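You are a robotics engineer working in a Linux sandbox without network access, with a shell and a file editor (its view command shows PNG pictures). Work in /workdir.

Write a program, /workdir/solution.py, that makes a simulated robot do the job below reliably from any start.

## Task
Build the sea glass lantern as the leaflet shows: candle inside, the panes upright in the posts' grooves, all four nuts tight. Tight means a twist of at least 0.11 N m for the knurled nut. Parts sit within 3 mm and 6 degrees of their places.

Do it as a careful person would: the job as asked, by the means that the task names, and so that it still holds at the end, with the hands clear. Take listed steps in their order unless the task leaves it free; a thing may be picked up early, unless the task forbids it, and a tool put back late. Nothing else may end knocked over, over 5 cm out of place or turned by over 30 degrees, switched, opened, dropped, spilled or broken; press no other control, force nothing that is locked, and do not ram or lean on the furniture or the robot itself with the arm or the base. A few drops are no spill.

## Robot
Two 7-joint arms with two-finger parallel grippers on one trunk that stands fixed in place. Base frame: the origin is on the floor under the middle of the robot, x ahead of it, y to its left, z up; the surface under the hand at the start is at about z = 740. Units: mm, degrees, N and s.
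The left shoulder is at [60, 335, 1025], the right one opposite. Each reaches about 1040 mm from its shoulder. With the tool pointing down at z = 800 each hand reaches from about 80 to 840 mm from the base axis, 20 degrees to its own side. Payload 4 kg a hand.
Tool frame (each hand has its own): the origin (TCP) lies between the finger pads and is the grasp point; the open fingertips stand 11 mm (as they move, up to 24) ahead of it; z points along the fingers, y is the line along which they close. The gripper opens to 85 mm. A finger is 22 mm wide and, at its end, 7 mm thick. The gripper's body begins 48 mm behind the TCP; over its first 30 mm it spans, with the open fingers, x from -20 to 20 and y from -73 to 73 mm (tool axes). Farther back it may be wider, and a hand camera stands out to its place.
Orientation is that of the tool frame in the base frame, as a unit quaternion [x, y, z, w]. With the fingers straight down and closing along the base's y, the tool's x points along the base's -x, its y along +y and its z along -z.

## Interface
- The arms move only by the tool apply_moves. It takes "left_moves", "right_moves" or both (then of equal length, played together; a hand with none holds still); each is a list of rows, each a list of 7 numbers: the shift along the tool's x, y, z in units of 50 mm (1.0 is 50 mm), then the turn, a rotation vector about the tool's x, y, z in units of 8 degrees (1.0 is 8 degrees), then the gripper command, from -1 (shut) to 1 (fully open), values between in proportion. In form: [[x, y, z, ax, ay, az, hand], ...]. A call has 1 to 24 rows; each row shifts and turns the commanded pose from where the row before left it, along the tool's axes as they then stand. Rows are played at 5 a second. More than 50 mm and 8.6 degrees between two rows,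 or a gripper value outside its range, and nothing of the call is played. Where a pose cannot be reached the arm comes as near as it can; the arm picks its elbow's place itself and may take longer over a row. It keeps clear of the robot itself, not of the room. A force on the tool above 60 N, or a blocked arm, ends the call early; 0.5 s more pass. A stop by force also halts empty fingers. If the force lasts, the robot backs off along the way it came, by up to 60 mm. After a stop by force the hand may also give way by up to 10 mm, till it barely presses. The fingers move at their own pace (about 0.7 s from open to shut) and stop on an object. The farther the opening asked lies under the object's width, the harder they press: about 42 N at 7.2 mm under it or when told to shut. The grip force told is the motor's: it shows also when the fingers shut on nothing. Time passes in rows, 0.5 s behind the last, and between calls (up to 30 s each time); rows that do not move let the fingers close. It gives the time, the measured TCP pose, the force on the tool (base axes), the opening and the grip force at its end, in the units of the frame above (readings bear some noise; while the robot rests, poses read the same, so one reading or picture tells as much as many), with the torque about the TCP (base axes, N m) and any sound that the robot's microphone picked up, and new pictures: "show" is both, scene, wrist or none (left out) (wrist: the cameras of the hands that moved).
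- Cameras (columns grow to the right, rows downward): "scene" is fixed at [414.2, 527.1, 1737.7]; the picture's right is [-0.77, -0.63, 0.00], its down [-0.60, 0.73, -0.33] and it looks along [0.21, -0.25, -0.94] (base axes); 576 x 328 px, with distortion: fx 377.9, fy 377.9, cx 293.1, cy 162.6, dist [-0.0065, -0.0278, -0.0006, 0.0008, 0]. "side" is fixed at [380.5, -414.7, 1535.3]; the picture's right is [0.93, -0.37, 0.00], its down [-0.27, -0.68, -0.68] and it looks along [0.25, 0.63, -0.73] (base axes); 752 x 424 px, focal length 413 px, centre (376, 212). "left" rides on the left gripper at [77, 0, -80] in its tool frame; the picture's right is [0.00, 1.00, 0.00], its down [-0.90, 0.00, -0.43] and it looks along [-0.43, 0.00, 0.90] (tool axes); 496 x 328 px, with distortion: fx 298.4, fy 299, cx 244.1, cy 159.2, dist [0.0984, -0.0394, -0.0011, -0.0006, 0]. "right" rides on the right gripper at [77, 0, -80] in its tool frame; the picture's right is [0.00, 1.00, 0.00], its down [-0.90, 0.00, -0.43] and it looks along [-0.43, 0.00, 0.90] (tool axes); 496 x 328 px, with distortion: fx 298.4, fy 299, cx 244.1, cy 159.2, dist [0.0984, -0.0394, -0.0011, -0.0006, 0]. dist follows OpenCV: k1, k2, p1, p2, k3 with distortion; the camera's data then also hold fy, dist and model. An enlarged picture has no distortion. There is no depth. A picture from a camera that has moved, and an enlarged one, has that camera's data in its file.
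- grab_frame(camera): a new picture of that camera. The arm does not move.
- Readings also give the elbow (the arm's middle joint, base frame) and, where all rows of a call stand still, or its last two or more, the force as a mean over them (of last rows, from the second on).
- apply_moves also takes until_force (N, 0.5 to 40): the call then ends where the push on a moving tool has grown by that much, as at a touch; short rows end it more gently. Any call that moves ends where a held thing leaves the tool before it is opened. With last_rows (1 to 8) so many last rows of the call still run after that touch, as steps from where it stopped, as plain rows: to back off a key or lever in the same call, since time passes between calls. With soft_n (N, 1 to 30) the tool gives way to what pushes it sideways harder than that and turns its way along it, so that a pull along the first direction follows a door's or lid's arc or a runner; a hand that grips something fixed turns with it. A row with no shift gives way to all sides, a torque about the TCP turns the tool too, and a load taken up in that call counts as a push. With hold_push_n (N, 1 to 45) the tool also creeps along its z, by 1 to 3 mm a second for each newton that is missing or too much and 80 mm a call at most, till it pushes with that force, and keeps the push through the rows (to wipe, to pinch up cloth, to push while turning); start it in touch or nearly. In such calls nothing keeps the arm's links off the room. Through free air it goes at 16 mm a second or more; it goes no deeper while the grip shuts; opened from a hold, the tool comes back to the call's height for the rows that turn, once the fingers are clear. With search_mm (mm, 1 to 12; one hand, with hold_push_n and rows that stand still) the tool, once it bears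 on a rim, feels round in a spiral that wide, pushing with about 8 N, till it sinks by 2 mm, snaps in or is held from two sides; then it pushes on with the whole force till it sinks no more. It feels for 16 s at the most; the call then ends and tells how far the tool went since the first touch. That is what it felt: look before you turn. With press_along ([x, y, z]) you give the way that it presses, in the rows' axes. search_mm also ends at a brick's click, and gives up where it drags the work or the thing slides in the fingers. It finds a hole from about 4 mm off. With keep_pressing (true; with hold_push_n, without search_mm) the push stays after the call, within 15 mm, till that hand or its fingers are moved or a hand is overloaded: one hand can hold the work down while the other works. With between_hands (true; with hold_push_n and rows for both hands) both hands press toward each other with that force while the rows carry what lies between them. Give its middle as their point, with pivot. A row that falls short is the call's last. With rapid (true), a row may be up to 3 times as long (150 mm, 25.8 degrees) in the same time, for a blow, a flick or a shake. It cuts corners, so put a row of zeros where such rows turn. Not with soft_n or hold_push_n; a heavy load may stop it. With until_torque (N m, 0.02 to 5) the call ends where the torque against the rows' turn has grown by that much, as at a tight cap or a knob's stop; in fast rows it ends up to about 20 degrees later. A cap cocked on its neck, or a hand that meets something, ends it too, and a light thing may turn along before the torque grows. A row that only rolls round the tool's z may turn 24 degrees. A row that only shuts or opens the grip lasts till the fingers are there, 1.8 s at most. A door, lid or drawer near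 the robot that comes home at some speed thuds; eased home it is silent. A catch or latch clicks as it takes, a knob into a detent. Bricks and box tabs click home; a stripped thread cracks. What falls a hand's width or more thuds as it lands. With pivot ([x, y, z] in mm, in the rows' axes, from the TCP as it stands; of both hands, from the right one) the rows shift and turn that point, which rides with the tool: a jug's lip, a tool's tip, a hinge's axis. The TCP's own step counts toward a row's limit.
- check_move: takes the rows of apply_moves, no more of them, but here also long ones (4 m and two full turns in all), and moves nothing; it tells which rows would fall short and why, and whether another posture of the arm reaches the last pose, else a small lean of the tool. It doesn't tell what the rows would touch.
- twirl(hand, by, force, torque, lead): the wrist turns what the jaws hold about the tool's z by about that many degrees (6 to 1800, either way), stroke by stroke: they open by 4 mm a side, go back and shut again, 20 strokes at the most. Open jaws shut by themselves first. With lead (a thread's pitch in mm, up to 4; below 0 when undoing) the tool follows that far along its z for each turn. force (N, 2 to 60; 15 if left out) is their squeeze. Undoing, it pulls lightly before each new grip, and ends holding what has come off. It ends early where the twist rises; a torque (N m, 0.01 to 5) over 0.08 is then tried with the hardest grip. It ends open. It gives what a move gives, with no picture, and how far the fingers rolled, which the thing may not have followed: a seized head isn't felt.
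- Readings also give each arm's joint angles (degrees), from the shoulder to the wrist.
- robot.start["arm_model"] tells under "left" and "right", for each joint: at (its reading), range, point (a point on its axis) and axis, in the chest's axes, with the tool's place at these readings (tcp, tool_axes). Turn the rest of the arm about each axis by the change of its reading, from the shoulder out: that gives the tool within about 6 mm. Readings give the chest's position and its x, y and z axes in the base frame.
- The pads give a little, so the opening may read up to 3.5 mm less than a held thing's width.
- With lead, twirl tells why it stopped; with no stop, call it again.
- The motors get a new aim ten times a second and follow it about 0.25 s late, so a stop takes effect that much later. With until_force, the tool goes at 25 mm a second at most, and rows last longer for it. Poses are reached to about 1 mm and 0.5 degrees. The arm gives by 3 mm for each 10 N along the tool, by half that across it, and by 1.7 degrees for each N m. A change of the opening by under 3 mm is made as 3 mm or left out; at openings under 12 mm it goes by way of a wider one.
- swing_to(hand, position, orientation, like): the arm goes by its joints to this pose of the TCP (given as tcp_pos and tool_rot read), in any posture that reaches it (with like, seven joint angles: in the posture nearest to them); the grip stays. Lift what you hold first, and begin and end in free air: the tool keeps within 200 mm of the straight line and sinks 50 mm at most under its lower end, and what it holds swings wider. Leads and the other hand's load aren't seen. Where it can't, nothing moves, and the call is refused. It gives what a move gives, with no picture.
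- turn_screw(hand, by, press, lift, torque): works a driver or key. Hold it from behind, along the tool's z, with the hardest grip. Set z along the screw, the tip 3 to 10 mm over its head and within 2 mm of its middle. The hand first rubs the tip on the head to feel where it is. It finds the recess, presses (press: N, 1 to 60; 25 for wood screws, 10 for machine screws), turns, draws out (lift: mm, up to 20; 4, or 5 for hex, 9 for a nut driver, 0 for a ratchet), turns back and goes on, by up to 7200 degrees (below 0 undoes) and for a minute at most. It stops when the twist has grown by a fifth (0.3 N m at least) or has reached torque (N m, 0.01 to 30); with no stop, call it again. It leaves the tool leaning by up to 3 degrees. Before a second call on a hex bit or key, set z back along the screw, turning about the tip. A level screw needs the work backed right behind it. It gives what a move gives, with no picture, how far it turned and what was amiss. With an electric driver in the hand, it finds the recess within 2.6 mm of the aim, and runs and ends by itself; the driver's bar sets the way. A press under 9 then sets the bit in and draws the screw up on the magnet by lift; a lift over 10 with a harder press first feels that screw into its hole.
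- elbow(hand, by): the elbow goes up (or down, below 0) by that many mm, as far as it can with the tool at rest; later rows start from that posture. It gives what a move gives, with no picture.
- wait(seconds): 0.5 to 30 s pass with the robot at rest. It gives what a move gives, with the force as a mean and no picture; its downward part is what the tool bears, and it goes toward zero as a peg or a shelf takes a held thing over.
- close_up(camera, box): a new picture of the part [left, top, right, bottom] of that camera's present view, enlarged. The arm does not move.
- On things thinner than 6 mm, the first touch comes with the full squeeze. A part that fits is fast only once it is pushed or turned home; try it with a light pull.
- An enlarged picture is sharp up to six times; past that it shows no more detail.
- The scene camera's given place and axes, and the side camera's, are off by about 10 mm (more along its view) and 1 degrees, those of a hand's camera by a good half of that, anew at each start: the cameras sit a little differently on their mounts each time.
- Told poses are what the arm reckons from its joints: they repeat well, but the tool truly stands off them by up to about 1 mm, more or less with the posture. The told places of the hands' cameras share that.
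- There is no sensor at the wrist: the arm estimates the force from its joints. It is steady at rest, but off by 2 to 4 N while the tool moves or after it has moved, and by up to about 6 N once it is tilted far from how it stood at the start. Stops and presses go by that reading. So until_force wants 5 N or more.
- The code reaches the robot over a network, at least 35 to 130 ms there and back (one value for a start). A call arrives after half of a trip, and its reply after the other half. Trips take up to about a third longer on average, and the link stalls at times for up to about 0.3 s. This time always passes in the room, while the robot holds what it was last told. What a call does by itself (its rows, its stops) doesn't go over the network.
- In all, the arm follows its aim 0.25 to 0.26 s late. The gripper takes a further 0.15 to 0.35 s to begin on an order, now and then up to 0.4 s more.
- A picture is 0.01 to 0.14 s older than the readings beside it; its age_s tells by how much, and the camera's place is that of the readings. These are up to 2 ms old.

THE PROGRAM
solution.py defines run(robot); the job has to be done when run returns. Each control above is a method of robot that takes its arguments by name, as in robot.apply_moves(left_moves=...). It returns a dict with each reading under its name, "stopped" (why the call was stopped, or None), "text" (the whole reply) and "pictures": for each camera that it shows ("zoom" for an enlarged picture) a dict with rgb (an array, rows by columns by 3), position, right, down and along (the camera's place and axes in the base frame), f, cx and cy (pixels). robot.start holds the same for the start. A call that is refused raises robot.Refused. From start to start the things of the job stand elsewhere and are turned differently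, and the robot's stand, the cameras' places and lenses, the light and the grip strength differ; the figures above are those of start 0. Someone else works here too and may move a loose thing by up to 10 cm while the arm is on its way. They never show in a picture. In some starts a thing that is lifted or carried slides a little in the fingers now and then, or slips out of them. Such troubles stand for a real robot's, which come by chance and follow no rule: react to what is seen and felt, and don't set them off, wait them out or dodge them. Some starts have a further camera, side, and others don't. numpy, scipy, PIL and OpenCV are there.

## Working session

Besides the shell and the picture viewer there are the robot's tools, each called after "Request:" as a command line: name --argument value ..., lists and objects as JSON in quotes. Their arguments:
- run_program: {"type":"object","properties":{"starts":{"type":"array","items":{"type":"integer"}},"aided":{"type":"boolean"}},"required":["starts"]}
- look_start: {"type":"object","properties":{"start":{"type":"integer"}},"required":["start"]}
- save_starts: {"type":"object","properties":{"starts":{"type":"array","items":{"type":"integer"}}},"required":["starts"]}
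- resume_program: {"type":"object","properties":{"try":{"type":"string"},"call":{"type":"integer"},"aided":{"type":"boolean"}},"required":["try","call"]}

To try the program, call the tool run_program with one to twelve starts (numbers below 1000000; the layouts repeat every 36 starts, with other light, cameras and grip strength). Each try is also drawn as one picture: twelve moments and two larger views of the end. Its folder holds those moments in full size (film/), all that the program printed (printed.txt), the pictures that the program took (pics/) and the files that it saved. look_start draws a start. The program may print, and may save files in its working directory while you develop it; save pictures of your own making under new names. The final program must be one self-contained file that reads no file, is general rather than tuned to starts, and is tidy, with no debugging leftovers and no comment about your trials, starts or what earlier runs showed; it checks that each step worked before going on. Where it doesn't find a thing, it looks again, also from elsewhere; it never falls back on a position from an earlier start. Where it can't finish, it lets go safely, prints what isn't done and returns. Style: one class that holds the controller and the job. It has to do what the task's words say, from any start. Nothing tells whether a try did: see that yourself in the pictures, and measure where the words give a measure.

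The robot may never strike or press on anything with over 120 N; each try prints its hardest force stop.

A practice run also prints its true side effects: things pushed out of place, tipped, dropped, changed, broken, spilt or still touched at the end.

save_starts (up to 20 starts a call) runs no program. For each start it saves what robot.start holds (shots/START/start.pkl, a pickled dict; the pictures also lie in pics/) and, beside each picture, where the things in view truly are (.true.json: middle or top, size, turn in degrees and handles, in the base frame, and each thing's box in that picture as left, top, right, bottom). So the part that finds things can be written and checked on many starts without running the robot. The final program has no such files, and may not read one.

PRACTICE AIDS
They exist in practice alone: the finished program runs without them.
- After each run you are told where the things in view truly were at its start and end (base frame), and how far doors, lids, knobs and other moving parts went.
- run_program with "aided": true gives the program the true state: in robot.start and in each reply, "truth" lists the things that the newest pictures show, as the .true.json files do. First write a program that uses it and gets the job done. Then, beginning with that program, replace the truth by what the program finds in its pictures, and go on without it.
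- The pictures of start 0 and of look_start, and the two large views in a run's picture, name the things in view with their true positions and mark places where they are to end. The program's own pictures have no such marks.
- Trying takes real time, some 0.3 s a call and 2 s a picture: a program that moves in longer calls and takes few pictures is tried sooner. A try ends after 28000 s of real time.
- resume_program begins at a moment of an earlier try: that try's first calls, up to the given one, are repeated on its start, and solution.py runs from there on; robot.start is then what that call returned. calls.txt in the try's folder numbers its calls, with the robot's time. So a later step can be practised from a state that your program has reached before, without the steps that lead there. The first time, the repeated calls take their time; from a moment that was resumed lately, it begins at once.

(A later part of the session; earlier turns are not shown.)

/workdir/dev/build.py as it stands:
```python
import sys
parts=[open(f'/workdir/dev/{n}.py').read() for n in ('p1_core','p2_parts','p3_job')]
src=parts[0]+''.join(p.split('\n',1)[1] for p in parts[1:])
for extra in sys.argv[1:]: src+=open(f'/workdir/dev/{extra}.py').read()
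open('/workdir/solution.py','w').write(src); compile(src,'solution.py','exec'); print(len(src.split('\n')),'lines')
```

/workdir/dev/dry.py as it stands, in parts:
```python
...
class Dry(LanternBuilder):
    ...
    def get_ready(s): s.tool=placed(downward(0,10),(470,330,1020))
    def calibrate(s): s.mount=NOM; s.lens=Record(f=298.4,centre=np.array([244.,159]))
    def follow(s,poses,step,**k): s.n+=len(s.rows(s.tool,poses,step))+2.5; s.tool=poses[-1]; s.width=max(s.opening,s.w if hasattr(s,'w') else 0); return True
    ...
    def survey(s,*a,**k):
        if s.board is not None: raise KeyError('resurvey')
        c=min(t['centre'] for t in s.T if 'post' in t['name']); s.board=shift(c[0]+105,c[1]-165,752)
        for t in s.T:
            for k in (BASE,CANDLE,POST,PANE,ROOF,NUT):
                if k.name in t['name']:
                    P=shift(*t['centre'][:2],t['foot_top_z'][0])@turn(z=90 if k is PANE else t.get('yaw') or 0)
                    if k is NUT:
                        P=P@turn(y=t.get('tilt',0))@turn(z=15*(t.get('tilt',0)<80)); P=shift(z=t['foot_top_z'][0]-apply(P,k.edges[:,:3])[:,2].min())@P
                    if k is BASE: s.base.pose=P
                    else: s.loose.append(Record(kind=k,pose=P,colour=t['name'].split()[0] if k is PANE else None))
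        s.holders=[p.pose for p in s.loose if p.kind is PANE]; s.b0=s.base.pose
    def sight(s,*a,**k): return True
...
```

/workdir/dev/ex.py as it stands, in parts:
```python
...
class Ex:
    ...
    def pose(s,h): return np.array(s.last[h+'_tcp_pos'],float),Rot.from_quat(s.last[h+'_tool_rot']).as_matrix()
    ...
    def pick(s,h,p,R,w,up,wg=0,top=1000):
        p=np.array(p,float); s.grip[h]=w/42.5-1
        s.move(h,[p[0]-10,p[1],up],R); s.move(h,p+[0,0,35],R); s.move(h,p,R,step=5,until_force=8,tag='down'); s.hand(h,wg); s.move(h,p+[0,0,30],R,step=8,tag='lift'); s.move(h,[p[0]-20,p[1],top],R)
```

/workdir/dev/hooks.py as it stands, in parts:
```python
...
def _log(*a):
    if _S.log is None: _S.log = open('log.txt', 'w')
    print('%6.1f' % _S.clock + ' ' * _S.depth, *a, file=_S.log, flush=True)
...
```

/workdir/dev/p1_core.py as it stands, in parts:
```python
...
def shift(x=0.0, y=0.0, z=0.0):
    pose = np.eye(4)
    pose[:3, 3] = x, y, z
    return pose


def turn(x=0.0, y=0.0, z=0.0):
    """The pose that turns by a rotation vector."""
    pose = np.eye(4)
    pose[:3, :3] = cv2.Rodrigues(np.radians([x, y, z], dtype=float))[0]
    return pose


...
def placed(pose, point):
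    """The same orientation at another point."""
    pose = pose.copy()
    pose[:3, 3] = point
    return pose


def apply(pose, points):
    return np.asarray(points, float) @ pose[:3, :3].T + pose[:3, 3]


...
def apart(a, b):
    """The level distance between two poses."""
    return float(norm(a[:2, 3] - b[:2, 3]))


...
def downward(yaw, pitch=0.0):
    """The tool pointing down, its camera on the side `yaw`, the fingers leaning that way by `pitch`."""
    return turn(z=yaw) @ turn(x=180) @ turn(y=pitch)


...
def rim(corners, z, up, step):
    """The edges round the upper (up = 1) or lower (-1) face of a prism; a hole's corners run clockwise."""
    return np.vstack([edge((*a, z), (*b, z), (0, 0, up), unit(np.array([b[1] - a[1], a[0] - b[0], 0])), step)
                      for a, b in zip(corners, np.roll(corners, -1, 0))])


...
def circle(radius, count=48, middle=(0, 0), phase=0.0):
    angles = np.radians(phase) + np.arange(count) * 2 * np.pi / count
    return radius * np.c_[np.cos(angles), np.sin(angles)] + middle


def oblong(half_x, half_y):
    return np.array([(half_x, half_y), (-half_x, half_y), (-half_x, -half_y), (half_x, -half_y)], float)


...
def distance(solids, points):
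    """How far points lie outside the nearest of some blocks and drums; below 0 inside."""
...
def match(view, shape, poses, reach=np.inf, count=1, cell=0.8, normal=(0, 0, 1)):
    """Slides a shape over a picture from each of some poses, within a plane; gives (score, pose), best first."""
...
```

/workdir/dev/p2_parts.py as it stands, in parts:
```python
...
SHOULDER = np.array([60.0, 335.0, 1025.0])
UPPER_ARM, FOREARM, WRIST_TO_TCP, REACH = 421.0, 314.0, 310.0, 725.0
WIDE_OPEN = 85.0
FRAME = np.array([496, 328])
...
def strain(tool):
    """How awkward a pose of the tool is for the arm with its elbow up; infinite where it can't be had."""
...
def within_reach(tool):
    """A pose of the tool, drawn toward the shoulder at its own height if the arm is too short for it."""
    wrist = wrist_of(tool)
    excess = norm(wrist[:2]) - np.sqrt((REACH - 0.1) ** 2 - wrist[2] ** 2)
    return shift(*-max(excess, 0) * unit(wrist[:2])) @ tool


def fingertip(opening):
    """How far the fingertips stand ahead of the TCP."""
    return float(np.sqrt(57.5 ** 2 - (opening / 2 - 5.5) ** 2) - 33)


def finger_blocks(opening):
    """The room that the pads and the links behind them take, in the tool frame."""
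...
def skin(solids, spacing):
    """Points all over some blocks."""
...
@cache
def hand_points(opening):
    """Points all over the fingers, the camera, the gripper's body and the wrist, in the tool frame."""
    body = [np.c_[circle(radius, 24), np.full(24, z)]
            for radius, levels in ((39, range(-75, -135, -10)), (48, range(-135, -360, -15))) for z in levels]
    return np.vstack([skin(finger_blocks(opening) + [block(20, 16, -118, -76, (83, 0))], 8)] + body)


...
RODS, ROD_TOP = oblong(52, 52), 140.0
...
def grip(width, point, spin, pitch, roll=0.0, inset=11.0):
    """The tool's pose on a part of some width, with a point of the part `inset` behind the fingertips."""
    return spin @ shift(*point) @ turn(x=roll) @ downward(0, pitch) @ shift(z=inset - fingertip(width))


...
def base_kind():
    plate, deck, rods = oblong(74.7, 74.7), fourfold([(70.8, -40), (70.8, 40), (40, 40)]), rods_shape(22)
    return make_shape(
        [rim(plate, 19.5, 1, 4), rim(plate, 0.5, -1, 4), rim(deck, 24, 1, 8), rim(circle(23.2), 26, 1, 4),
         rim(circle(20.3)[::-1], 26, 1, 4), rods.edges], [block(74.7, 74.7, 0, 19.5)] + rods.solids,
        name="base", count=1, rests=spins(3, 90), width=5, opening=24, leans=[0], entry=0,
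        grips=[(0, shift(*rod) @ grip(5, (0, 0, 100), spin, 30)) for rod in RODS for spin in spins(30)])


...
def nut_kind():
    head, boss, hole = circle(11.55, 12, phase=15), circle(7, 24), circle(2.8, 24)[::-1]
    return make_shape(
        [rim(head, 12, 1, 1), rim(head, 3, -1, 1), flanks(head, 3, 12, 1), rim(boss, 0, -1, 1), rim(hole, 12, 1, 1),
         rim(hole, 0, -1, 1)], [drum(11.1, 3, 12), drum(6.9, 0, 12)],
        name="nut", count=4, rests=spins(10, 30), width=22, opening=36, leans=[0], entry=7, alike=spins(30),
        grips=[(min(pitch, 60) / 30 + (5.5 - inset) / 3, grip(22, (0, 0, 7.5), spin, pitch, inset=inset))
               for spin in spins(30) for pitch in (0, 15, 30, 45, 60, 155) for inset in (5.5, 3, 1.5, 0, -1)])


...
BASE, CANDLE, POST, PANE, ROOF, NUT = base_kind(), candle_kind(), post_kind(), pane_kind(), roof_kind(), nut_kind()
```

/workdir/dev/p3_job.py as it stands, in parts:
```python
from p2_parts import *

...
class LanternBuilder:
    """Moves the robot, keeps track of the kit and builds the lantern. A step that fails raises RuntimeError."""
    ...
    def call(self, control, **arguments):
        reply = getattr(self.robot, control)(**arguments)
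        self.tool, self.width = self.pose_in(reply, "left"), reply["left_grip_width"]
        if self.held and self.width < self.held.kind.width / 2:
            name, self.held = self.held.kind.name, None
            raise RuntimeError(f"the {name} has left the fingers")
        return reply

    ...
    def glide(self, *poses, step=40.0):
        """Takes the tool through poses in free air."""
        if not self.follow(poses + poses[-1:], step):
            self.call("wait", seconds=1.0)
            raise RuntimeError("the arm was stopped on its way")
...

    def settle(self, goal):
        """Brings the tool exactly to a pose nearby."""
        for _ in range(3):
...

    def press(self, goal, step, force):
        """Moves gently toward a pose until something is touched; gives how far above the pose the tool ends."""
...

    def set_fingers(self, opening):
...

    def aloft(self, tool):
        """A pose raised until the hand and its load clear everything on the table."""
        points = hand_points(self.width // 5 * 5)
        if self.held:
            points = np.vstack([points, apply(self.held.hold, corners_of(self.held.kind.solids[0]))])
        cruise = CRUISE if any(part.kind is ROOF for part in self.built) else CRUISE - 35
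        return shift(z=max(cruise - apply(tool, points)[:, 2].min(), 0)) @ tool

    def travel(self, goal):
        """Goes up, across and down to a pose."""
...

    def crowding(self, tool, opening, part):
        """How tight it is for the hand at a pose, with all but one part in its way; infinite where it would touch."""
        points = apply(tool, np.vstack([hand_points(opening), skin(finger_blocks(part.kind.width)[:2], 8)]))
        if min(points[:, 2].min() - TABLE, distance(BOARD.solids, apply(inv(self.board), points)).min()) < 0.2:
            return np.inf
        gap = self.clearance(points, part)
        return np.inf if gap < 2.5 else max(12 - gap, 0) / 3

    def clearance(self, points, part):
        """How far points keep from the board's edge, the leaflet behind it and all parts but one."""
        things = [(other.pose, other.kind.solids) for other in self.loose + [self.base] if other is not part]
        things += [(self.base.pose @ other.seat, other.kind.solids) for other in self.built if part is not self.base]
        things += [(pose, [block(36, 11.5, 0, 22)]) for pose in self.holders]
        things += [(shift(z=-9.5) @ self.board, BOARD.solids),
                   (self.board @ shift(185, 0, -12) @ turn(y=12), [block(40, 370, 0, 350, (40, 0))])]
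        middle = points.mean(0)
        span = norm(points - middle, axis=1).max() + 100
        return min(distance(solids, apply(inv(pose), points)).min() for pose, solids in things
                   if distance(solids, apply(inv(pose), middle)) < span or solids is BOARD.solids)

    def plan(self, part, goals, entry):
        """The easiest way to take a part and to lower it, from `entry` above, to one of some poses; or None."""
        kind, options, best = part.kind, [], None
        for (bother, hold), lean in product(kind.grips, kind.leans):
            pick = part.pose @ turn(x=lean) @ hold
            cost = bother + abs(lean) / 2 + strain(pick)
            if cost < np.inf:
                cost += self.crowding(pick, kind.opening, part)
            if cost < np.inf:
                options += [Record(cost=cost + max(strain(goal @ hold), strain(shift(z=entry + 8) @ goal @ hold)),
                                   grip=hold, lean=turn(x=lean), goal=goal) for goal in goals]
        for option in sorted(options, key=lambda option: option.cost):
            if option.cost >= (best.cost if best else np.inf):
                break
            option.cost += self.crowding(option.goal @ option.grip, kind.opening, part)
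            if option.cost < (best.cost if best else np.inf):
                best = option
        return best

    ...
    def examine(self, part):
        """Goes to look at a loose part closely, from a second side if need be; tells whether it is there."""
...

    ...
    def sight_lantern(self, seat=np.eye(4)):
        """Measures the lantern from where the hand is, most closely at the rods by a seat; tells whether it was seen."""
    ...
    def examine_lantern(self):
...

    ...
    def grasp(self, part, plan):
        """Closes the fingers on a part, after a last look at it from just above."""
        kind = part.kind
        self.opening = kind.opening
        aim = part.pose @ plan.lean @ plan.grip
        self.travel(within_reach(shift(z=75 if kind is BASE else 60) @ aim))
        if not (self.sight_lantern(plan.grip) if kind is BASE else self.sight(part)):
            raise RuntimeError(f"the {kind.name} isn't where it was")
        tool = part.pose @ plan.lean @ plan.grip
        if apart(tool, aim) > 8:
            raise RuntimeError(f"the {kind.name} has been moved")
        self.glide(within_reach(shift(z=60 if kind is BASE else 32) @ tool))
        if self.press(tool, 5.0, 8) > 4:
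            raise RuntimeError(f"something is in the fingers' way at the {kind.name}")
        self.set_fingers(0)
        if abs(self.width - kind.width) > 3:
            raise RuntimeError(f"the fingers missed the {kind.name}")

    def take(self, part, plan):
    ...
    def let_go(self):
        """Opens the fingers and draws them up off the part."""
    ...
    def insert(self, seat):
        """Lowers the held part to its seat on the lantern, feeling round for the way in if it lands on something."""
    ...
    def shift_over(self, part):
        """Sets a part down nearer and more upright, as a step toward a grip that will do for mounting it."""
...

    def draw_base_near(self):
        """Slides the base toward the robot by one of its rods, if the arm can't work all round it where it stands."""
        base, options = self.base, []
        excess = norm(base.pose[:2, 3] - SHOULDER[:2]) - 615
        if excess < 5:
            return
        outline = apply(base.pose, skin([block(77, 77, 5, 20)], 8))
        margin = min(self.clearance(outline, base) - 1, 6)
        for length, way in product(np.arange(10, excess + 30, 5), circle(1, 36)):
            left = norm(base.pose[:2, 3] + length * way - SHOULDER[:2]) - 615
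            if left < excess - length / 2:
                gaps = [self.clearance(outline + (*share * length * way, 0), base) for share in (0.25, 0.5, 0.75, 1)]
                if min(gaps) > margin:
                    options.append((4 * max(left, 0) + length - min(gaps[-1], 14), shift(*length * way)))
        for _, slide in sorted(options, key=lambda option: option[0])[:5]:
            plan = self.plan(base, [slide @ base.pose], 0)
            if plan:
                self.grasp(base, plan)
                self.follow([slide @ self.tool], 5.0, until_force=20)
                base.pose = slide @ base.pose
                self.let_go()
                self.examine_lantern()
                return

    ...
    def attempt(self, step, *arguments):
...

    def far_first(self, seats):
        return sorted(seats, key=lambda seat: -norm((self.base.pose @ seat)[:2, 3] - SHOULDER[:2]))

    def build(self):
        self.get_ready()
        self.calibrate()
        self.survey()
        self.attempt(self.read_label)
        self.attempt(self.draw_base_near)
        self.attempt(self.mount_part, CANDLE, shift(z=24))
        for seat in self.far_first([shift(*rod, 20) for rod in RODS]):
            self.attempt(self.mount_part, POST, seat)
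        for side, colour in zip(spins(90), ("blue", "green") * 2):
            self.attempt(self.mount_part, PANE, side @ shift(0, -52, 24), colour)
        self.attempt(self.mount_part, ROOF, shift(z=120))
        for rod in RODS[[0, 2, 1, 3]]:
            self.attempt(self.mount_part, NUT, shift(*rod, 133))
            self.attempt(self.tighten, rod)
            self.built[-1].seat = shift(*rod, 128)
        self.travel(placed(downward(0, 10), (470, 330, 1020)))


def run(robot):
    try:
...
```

View /workdir/tmp/a.png

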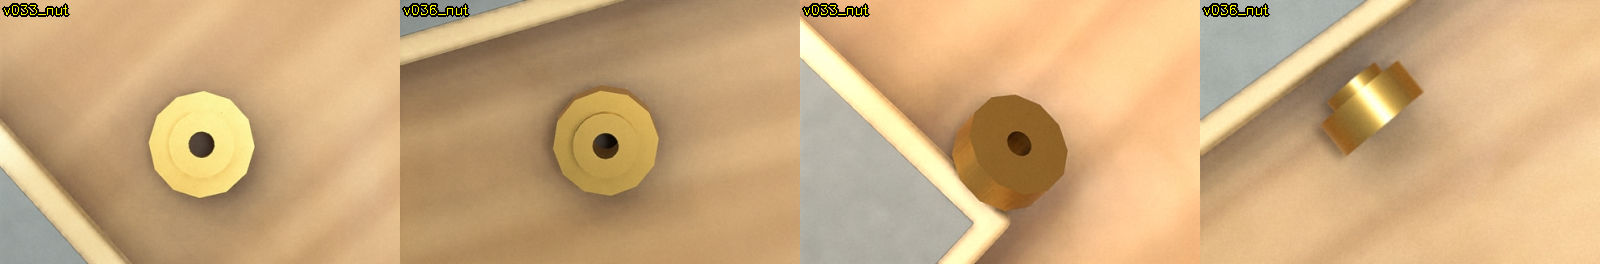

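```bash
cd /workdir && cat > dev/ed.py <<'E'
import re
def sub(f,old,new):
    p=f'/workdir/dev/{f}.py'; s=open(p).read(); assert s.count(old)==1,(s.count(old),old); open(p,'w').write(s.replace(old,new))
def put(f,text,after=None):
    """replace (or add after another) a def by name"""
    p=f'/workdir/dev/{f}.py'; s=open(p).read(); text=text.strip('\n')+'\n'
    ind,name=re.match(r'( *)def (\w+)',text).groups()
    def span(n):
        m=re.search(r'^%sdef %s\(.*\n(?:(?:%s +.*|)\n)*'%(ind,n,ind),s,re.M)
        return m and (m.start(),m.start()+len(m.group().rstrip('\n'))+1)
    if span(name): a,b=span(name); s=s[:a]+text+s[b:]
    else: a,b=span(after); s=s[:b]+('\n' if ind else '\n\n')+text+s[b:]
    open(p,'w').write(s)
def drop(f,name,ind='    '):
    p=f'/workdir/dev/{f}.py'; s=open(p).read()
    m=re.search(r'^%sdef %s\(.*\n(?:(?:%s +.*|)\n)*'%(ind,name,ind),s,re.M); open(p,'w').write(s[:m.start()]+s[m.end():])
A,B,C='p1_core','p2_parts','p3_job'
E
cat > tmp/e.py <<'E'
import sys; sys.path.insert(0,'dev')
from ed import *
sub(B,'''width=5, opening=24, leans=[0], entry=0,
        grips=[(0, shift(*rod) @ grip(5, (0, 0, 100), spin, 30)) for rod in RODS for spin in spins(30)])''','''width=46, opening=56, leans=[0], entry=0,
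        grips=[(0, grip(46, (0, 0, 24.3), spin, 0, inset=0)) for spin in spins(90)])''')
sub(B,'''        grips=[(min(pitch, 60) / 30 + (5.5 - inset) / 3, grip(22, (0, 0, 7.5), spin, pitch, inset=inset))
               for spin in spins(30) for pitch in (0, 15, 30, 45, 60, 155) for inset in (5.5, 3, 1.5, 0, -1)])''','''        grips=[(min(abs(pitch), 60) / 30 + (pitch < 0) + (5.5 - inset) / 2 + abs(aside) / 3,
                grip(22, (0, 0, 7.5), spin, pitch, inset=inset) @ shift(x=aside))
               for spin, pitch in product(spins(30), (0, 15, 30, 45, 60, 155, -30, -40, -125))
               for inset, aside in product((5.5, 3, 1.5, 0, -1), (0, 4, -4))])''')
put(C,'''
    def plan(self, part, goals, entry):
        """The easiest way to take a part and to lower it, from `entry` above, to one of some poses; or None."""
        kind, best, least = part.kind, None, np.inf
        picks = [(bother + abs(lean) / 2 + strain(part.pose @ turn(x=lean) @ hold), turn(x=lean), hold)
                 for (bother, hold), lean in product(kind.grips, kind.leans)]
        for taking, lean, hold in sorted(picks, key=lambda pick: pick[0]):
            if taking < least:
                taking += self.crowding(part.pose @ lean @ hold, part)
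            for goal in goals if taking < least else []:
                cost = taking + max(strain(goal @ hold), strain(shift(z=entry + 8) @ goal @ hold))
                if cost < least:
                    cost += self.crowding(goal @ hold, part)
                if cost < least:
                    best, least = Record(cost=cost, grip=hold, lean=lean, goal=goal), cost - 0.1
        return best
''')
sub(C,'def crowding(self, tool, opening, part):','def crowding(self, tool, part):')
sub(C,'np.vstack([hand_points(opening), skin(finger_blocks(part.kind.width)[:2], 8)]))','hand_points(part.kind.opening, part.kind.width))')
sub(C,'points = hand_points(self.width // 5 * 5)','points = hand_points(WIDE_OPEN, 20)')
sub(B,'''def hand_points(opening):
    """Points all over the fingers, the camera, the gripper's body and the wrist, in the tool frame."""''','''def hand_points(opening, width):
    """Points all over the open fingers, the pads shut to a width, the camera and the wrist, in the tool frame."""''')
sub(B,'skin(finger_blocks(opening) + [block','skin(finger_blocks(opening) + finger_blocks(width)[:2] + [block')
put(C,'''
    def slide_for_base(self):
        """The shortest slide that brings the base within easy reach, and the nuts that lie in its way."""
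        base, nuts, options = self.base, [part for part in self.loose if part.kind is NUT], []
        outline = apply(base.pose, rim(oblong(77, 77), 15, 1, 6)[:, :3])
        margin = min(self.clearance(outline, base, *nuts) - 1, 8)
        for length, way in product(range(0, 130, 8), circle(1, 36)):
            path = np.linspace(0.2, 1, 5)[:, None] * (*length * way, 0)
            excess = norm((base.pose[:3, 3] + path[-1] - SHOULDER)[:2]) - EASY_REACH
            if length == 0 or way @ (SHOULDER[:2] - base.pose[:2, 3]) > 0:
                gap = self.clearance((outline + path[:, None]).reshape(-1, 3), base, *nuts)
                near = [nut for nut in nuts if distance(BASE.solids, apply(inv(base.pose), nut.pose[:3, 3] - path)).min() < 30]
                if gap > margin:
                    options.append((6 * max(excess, 0) + length + 50 * len(near) - min(gap, 20), shift(*path[-1]), near))
        return min(options, key=lambda option: option[0])[1:]
''',after='draw_base_near')
put(C,'''
    def draw_base_near(self):
        """Slides the base toward the robot by its ring, if the arm can't work all round it where it stands."""
        for _ in range(3):
            if norm(self.base.pose[:2, 3] - SHOULDER[:2]) < EASY_REACH + 15:
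                return
            slide, in_the_way = self.slide_for_base()
            if norm(slide[:3, 3]) < 5:
                return
            for nut in in_the_way:
                self.examine(nut)
                self.shift_over(nut)
            plan = self.plan(self.base, [slide @ self.base.pose], 0)
            if not plan:
                raise RuntimeError("the base is out of reach")
            self.grasp(self.base, plan)
            self.follow([slide @ self.tool], 5.0, until_force=20)
            self.base.pose = slide @ self.base.pose
            self.let_go()
            self.examine_lantern()
''')
sub(C,'def clearance(self, points, part):','def clearance(self, points, *spared):')
sub(C,"all parts but one.\"\"\"\n        things = [(other.pose, other.kind.solids) for other in self.loose + [self.base] if other is not part]\n        things += [(self.base.pose @ other.seat, other.kind.solids) for other in self.built if part is not self.base]",
"the parts, but for some.\"\"\"\n        things = [(part.pose, part.kind.solids) for part in self.loose + [self.base] if all(part is not other for other in spared)]\n        things += [(self.base.pose @ part.seat, part.kind.solids) for part in self.built]")
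sub(B,'WIDE_OPEN = 85.0','EASY_REACH = 608.0\nWIDE_OPEN = 85.0')
put(C,'''
    def mount_part(self, kind, seats, colour=None):
        """Takes the farthest loose part of a kind to one of some seats on the lantern that is still free."""
        seats = [seat for seat in seats if all(part.kind is not kind or apart(part.seat, seat) > 1 for part in self.built)]
        choice = [part for part in self.loose if part.kind is kind and part.colour == colour]
        if not choice:
            raise RuntimeError(f"no loose {kind.name} is to be seen")
        part = max(choice, key=lambda part: norm(part.pose[:2, 3] - SHOULDER[:2]))
        for _ in range(5):
            if not self.examine(part):
                raise RuntimeError(f"the {kind.name} isn't where it was")
            plan = self.plan(part, [self.base.pose @ seat @ spin for seat in seats for spin in kind.alike], kind.entry)
            if plan:
                break
            self.shift_over(part)
        else:
            raise RuntimeError(f"the {kind.name} doesn't come to lie so that it can be mounted")
        part.seat = inv(self.base.pose) @ plan.goal
        self.take(part, plan)
        self.insert(part.seat)
        self.let_go()
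        self.built.append(part)
''')
drop(C,'far_first')
put(C,'''
    def build(self):
        self.get_ready()
        self.calibrate()
        self.survey()
        self.attempt(self.read_label)
        self.attempt(self.draw_base_near)
        self.attempt(self.mount_part, CANDLE, [shift(z=24)])
        for _ in RODS:
            self.attempt(self.mount_part, POST, [shift(*rod, 20) for rod in RODS])
        sides = [spin @ shift(0, -52, 24) for spin in spins(90)]
        for colour, seats in (("green", sides[1::2]), ("blue", sides[0::2])) * 2:
            self.attempt(self.mount_part, PANE, seats, colour)
        self.attempt(self.mount_part, ROOF, [shift(z=120)])
        for _ in RODS:
            self.attempt(self.mount_part, NUT, [shift(*rod, 133) for rod in RODS])
            self.attempt(self.tighten, self.built[-1].seat[:2, 3])
            self.built[-1].seat[2, 3] = 128
        self.travel(placed(downward(0, 10), (470, 330, 1020)))
''')
sub(C,'''        self.travel(within_reach(shift(z=75 if kind is BASE else 60) @ aim))
        if not (self.sight_lantern(plan.grip) if kind is BASE else self.sight(part)):''','''        self.travel(within_reach(shift(z=60) @ aim))
        if not self.sight(part):''')
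sub(C,'shift(z=60 if kind is BASE else 32)','shift(z=32)')
sub('dry',"P=P@turn(y=t.get('tilt',0))@turn(z=15*(t.get('tilt',0)<80));","P=P@turn(x=t.get('tilt',0))@turn(z=15*(t.get('tilt',0)<80));")
sub('dry',"P=shift(z=t['foot_top_z'][0]-","P=shift(z=max(740,t['foot_top_z'][0])-")
E
python3 tmp/e.py && (python3 dev/dry.py 2 4 5 7 9 10 12 19 > tmp/o1 & python3 dev/dry.py 6 22 24 26 35 17 28 > tmp/o2; wait; cat tmp/o1 tmp/o2)
```

```text
2 d56>605 ba0/0 ca1/15 po1/15 po2/5 po2/5 po1/15 pa5/20L4 pa1/10 pa1/10 pa0/10 ro4/20 nu4/15 nu2/0 nu2/0 nu3/0 300s 9s
4 d80>607 ba0/0 ca1/0 po1/15 po1/15 po1/15 po1/15 pa5/20L4 pa1/10 pa0/10 pa1/10 ro5/20 nu2/0 nu2/0 nu2/0 nu3/0 302s 8s
5 d0>604 ca1/0 po1/15 po1/15 po1/15 po1/15 pa-- pa-- pa10/40L4 pa0/10 pa2/10 pa0/10 pa2/10 ro3/16 nu3/0 nu2/0 nu2/0 nu2/0 313s 7s
7 d72>606 ba0/0 ca1/0 po1/15 po2/15 po1/15 po1/15 pa11/40L4 pa2/10 pa0/10 pa1/10 ro3/17 nu5/15 nu2/0 nu2/0 nu2/0 303s 7s
9 d96>609 nu0/0 ba1/0 ca2/15 po1/15 po1/15 po1/15 po1/15 pa6/20L4 pa1/10 pa2/10 pa0/10 ro4/28 nu2/0 nu2/0 nu3/0 nu2/0 319s 8s
10 d56>607 ba0/0 ca2/15 po1/15 po1/5 po2/5 po1/15 pa5/20L4 pa1/10 pa0/10 pa1/10 ro4/20 nu4/15 nu2/0 nu8/30 nu2/0 304s 12s
12 d72>607 nu0/0 ba0/0 ca10/45 po1/15 po1/15 po1/15 po1/15 pa6/20L4 pa1/10 pa1/10 pa0/10 ro4/28 nu2/0 nu2/0 nu2/0 nu3/0 320s 8s
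19 d56>617 ba0/0 ca1/0 po1/15 po1/15 po1/15 po1/15 pa11/40L4 pa2/10 pa0/10 pa2/10 ro3/16 nu2/0 nu2/0 nu8/30 nu3/0 306s 9s
6 d0>586 ca2/0 po1/15 po1/15 po1/15 po1/15 pa3/20 pa1/10 pa0/10 pa1/10 ro2/15 nu2/0 nu-- nu-- nu-- nu-- nu11/155 nu-- nu-- nu-- nu-- nu6/125 nu12/60 nu2/0 nu2/0 345s 8s
Trying again: there is no way to grip the nut.
22 d0>539 ca1/0 po1/15 po1/15 po1/15 po1/15 pa2/10 pa0/10 pa1/10 pa0/10 ro2/16 nu-- nu-- nu-- nu-- nu12/155 nu12/60 nu3/0 nu2/0 nu-- nu-- nu-- nu-- nu-- nu-- nu-- FAIL 'resurvey' 302s 8s
Trying again: there is no way to grip the nut.
24 d0>557 ca1/0 po1/15 po1/15 po1/15 po1/15 pa2/10 pa1/10 pa0/10 pa1/10 ro2/16 nu2/0 nu2/0 nu2/0 nu-- nu-- nu-- nu-- nu-- nu-- nu-- FAIL 'resurvey' 263s 9s
26 d0>616 ca1/0 po1/15 po1/15 po1/15 po1/15 pa5/20L4 pa1/10 pa0/10 pa1/10 ro4/20 nu8/30 nu2/0 nu2/0 nu3/0 286s 7s
35 d0>594 ca1/15 po1/15 po2/15 po1/15 po2/5 pa5/20L4 pa1/10 pa0/10 pa1/10 ro5/20 nu6/30 nu2/0 nu2/0 nu10/45 305s 8s
17 d32>606 ba0/0 ca1/0 po1/15 po1/15 po1/15 po1/15 pa2/10 pa1/10 pa0/10 pa1/10 ro2/16 nu2/0 nu2/0 nu2/0 nu3/0 292s 9s
28 d32>608 ba0/0 ca1/0 po1/15 po1/15 po1/15 po1/15 pa2/10 pa1/10 pa0/10 pa1/10 ro2/16 nu2/0 nu3/0 nu2/0 nu3/0 297s 7s
```

```bash
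cd /workdir && cat > dev/x_touch.py <<'E'

_rl = LanternBuilder.read_label
def _touch(self):
    if self.board[0, 3] < 670:
        self.set_fingers(22)
        for pitch in (0, 45, -25, 65, 0):
            g = shift(420, 520, 740) @ grip(22, (0, 0, 0), turn(z=100), pitch)
            self.travel(shift(z=22) @ g); self.settle(shift(z=20) @ g)
            self.press(shift(z=6) @ g, 0.6, 6)
            r = self.call('wait', seconds=1)
            _log('TOUCH', pitch, self.width, apply(self.tool, (0, 0, fingertip(22) - 11))[2] - 740, r['left_contact_force'])
            self.glide(shift(z=10) @ self.tool); r = self.call('wait', seconds=1); _log('TOUCH free', r['left_contact_force'])
        self.set_fingers(85)
    _rl(self)
LanternBuilder.read_label = _touch
E
python3 dev/build.py hooks x_touch
```

```text
1236 lines
```

Request:
run_program --starts '[36,45]' --aided true

```text
start 36: the program ran to its end; ended at 740 s after 533 calls; force stops 0; side effects: lantern base is still touched; lantern candle is still touched; picture: runs/011_start36/film.png
truly, at the start (base frame, mm): lantern base middle [594.0, 303.0, 822.0], turned -178.0 degrees; flameless candle middle [746.0, 109.0, 781.0], turned 90.0 degrees; grooved post middle [541.0, 409.0, 802.0], turned -90.0 degrees; grooved post middle [611.0, 409.0, 802.0], turned -90.0 degrees; grooved post middle [681.0, 409.0, 802.0], turned -90.0 degrees; grooved post middle [751.0, 409.0, 802.0], turned -90.0 degrees; blue glass pane middle [681.0, 544.0, 799.0], turned -90.0 degrees; green glass pane middle [611.0, 544.0, 799.0], turned -90.0 degrees; green glass pane middle [751.0, 544.0, 799.0], turned -90.0 degrees; blue glass pane middle [541.0, 544.0, 799.0], turned -90.0 degrees; lantern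 roof middle [716.0, -11.0, 793.0], turned -90.0 degrees; knurled nut middle [575.0, -169.0, 746.0], turned 119.0 degrees; knurled nut middle [481.0, -103.0, 758.0], turned -63.0 degrees; knurled nut middle [483.0, 115.0, 758.0], turned 81.0 degrees; knurled nut middle [411.0, 64.0, 746.0], turned 52.0 degrees; lantern work board middle [646.0, 244.0, 757.0], turned -90.0 degrees
truly, at the end (base frame, mm): lantern base middle [599.0, 298.0, 822.0], turned -178.0 degrees; flameless candle middle [602.0, 297.0, 814.0], turned 60.0 degrees; grooved post middle [542.0, 409.0, 802.0], turned -90.0 degrees; grooved post middle [612.0, 409.0, 802.0], turned -90.0 degrees; grooved post middle [682.0, 409.0, 802.0], turned -90.0 degrees; grooved post middle [752.0, 409.0, 802.0], turned -90.0 degrees; blue glass pane middle [682.0, 544.0, 799.0], turned -90.0 degrees; green glass pane middle [612.0, 544.0, 799.0], turned -90.0 degrees; green glass pane middle [752.0, 544.0, 799.0], turned -90.0 degrees; blue glass pane middle [542.0, 544.0, 799.0], turned -90.0 degrees; lantern roof middle [717.0, -11.0, 793.0], turned -90.0 degrees; knurled nut middle [575.0, -169.0, 746.0], turned 119.0 degrees; knurled nut middle [482.0, -103.0, 758.0], turned -63.0 degrees; knurled nut middle [484.0, 115.0, 758.0], turned 81.0 degrees; knurled nut middle [411.0, 64.0, 746.0], turned 52.0 degrees; lantern work board middle [647.0, 244.0, 757.0], turned -90.0 degrees
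Trying again: the candle doesn't go into its place.
Trying again: the candle doesn't go into its place.
Trying again: the candle doesn't go into its place.
Not done: the candle doesn't go into its place.
clock 740.2 real 1133 pics 105

start 45: the program ran to its end; ended at 734 s after 517 calls; force stops 0; side effects: lantern base is still touched; lantern candle is still touched; picture: runs/011_start45/film.png
truly, at the start (base frame, mm): lantern base middle [749.0, 256.0, 822.0], turned 172.0 degrees; flameless candle middle [800.0, 119.0, 781.0], turned 56.0 degrees; grooved post middle [591.0, 359.0, 802.0], turned -90.0 degrees; grooved post middle [661.0, 359.0, 802.0], turned -90.0 degrees; grooved post middle [731.0, 359.0, 802.0], turned -90.0 degrees; grooved post middle [801.0, 359.0, 802.0], turned -90.0 degrees; blue glass pane middle [731.0, 494.0, 799.0], turned -90.0 degrees; green glass pane middle [661.0, 494.0, 799.0], turned -90.0 degrees; green glass pane middle [801.0, 494.0, 799.0], turned -90.0 degrees; blue glass pane middle [591.0, 494.0, 799.0], turned -90.0 degrees; lantern roof middle [766.0, -61.0, 793.0], turned -90.0 degrees; knurled nut middle [561.0, 184.0, 758.0], turned -105.0 degrees; knurled nut middle [551.0, -139.0, 758.0], turned 156.0 degrees; knurled nut middle [486.0, 257.0, 746.0], turned 18.0 degrees; knurled nut middle [491.0, 156.0, 746.0], turned 123.0 degrees
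truly, at the end (base frame, mm): lantern base middle [655.0, 241.0, 822.0], turned 172.0 degrees; flameless candle middle [657.0, 240.0, 814.0], turned 16.0 degrees; grooved post middle [591.0, 359.0, 802.0], turned -90.0 degrees; grooved post middle [661.0, 359.0, 802.0], turned -90.0 degrees; grooved post middle [731.0, 359.0, 802.0], turned -90.0 degrees; grooved post middle [801.0, 359.0, 802.0], turned -90.0 degrees; blue glass pane middle [731.0, 494.0, 799.0], turned -90.0 degrees; green glass pane middle [661.0, 494.0, 799.0], turned -90.0 degrees; green glass pane middle [801.0, 494.0, 799.0], turned -90.0 degrees; blue glass pane middle [591.0, 494.0, 799.0], turned -90.0 degrees; lantern roof middle [766.0, -61.0, 793.0], turned -90.0 degrees; knurled nut middle [600.0, 100.0, 758.0], turned -99.0 degrees; knurled nut middle [551.0, -139.0, 758.0], turned 156.0 degrees; knurled nut middle [486.0, 257.0, 746.0], turned 18.0 degrees; knurled nut middle [491.0, 156.0, 746.0], turned 123.0 degrees; lantern work board middle [696.0, 194.0, 757.0], turned -90.0 degrees
Trying again: the candle doesn't go into its place.
Trying again: the candle doesn't go into its place.
Trying again: the candle doesn't go into its place.
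Not done: the candle doesn't go into its place.
clock 734.4 real 1137 pics 112
```

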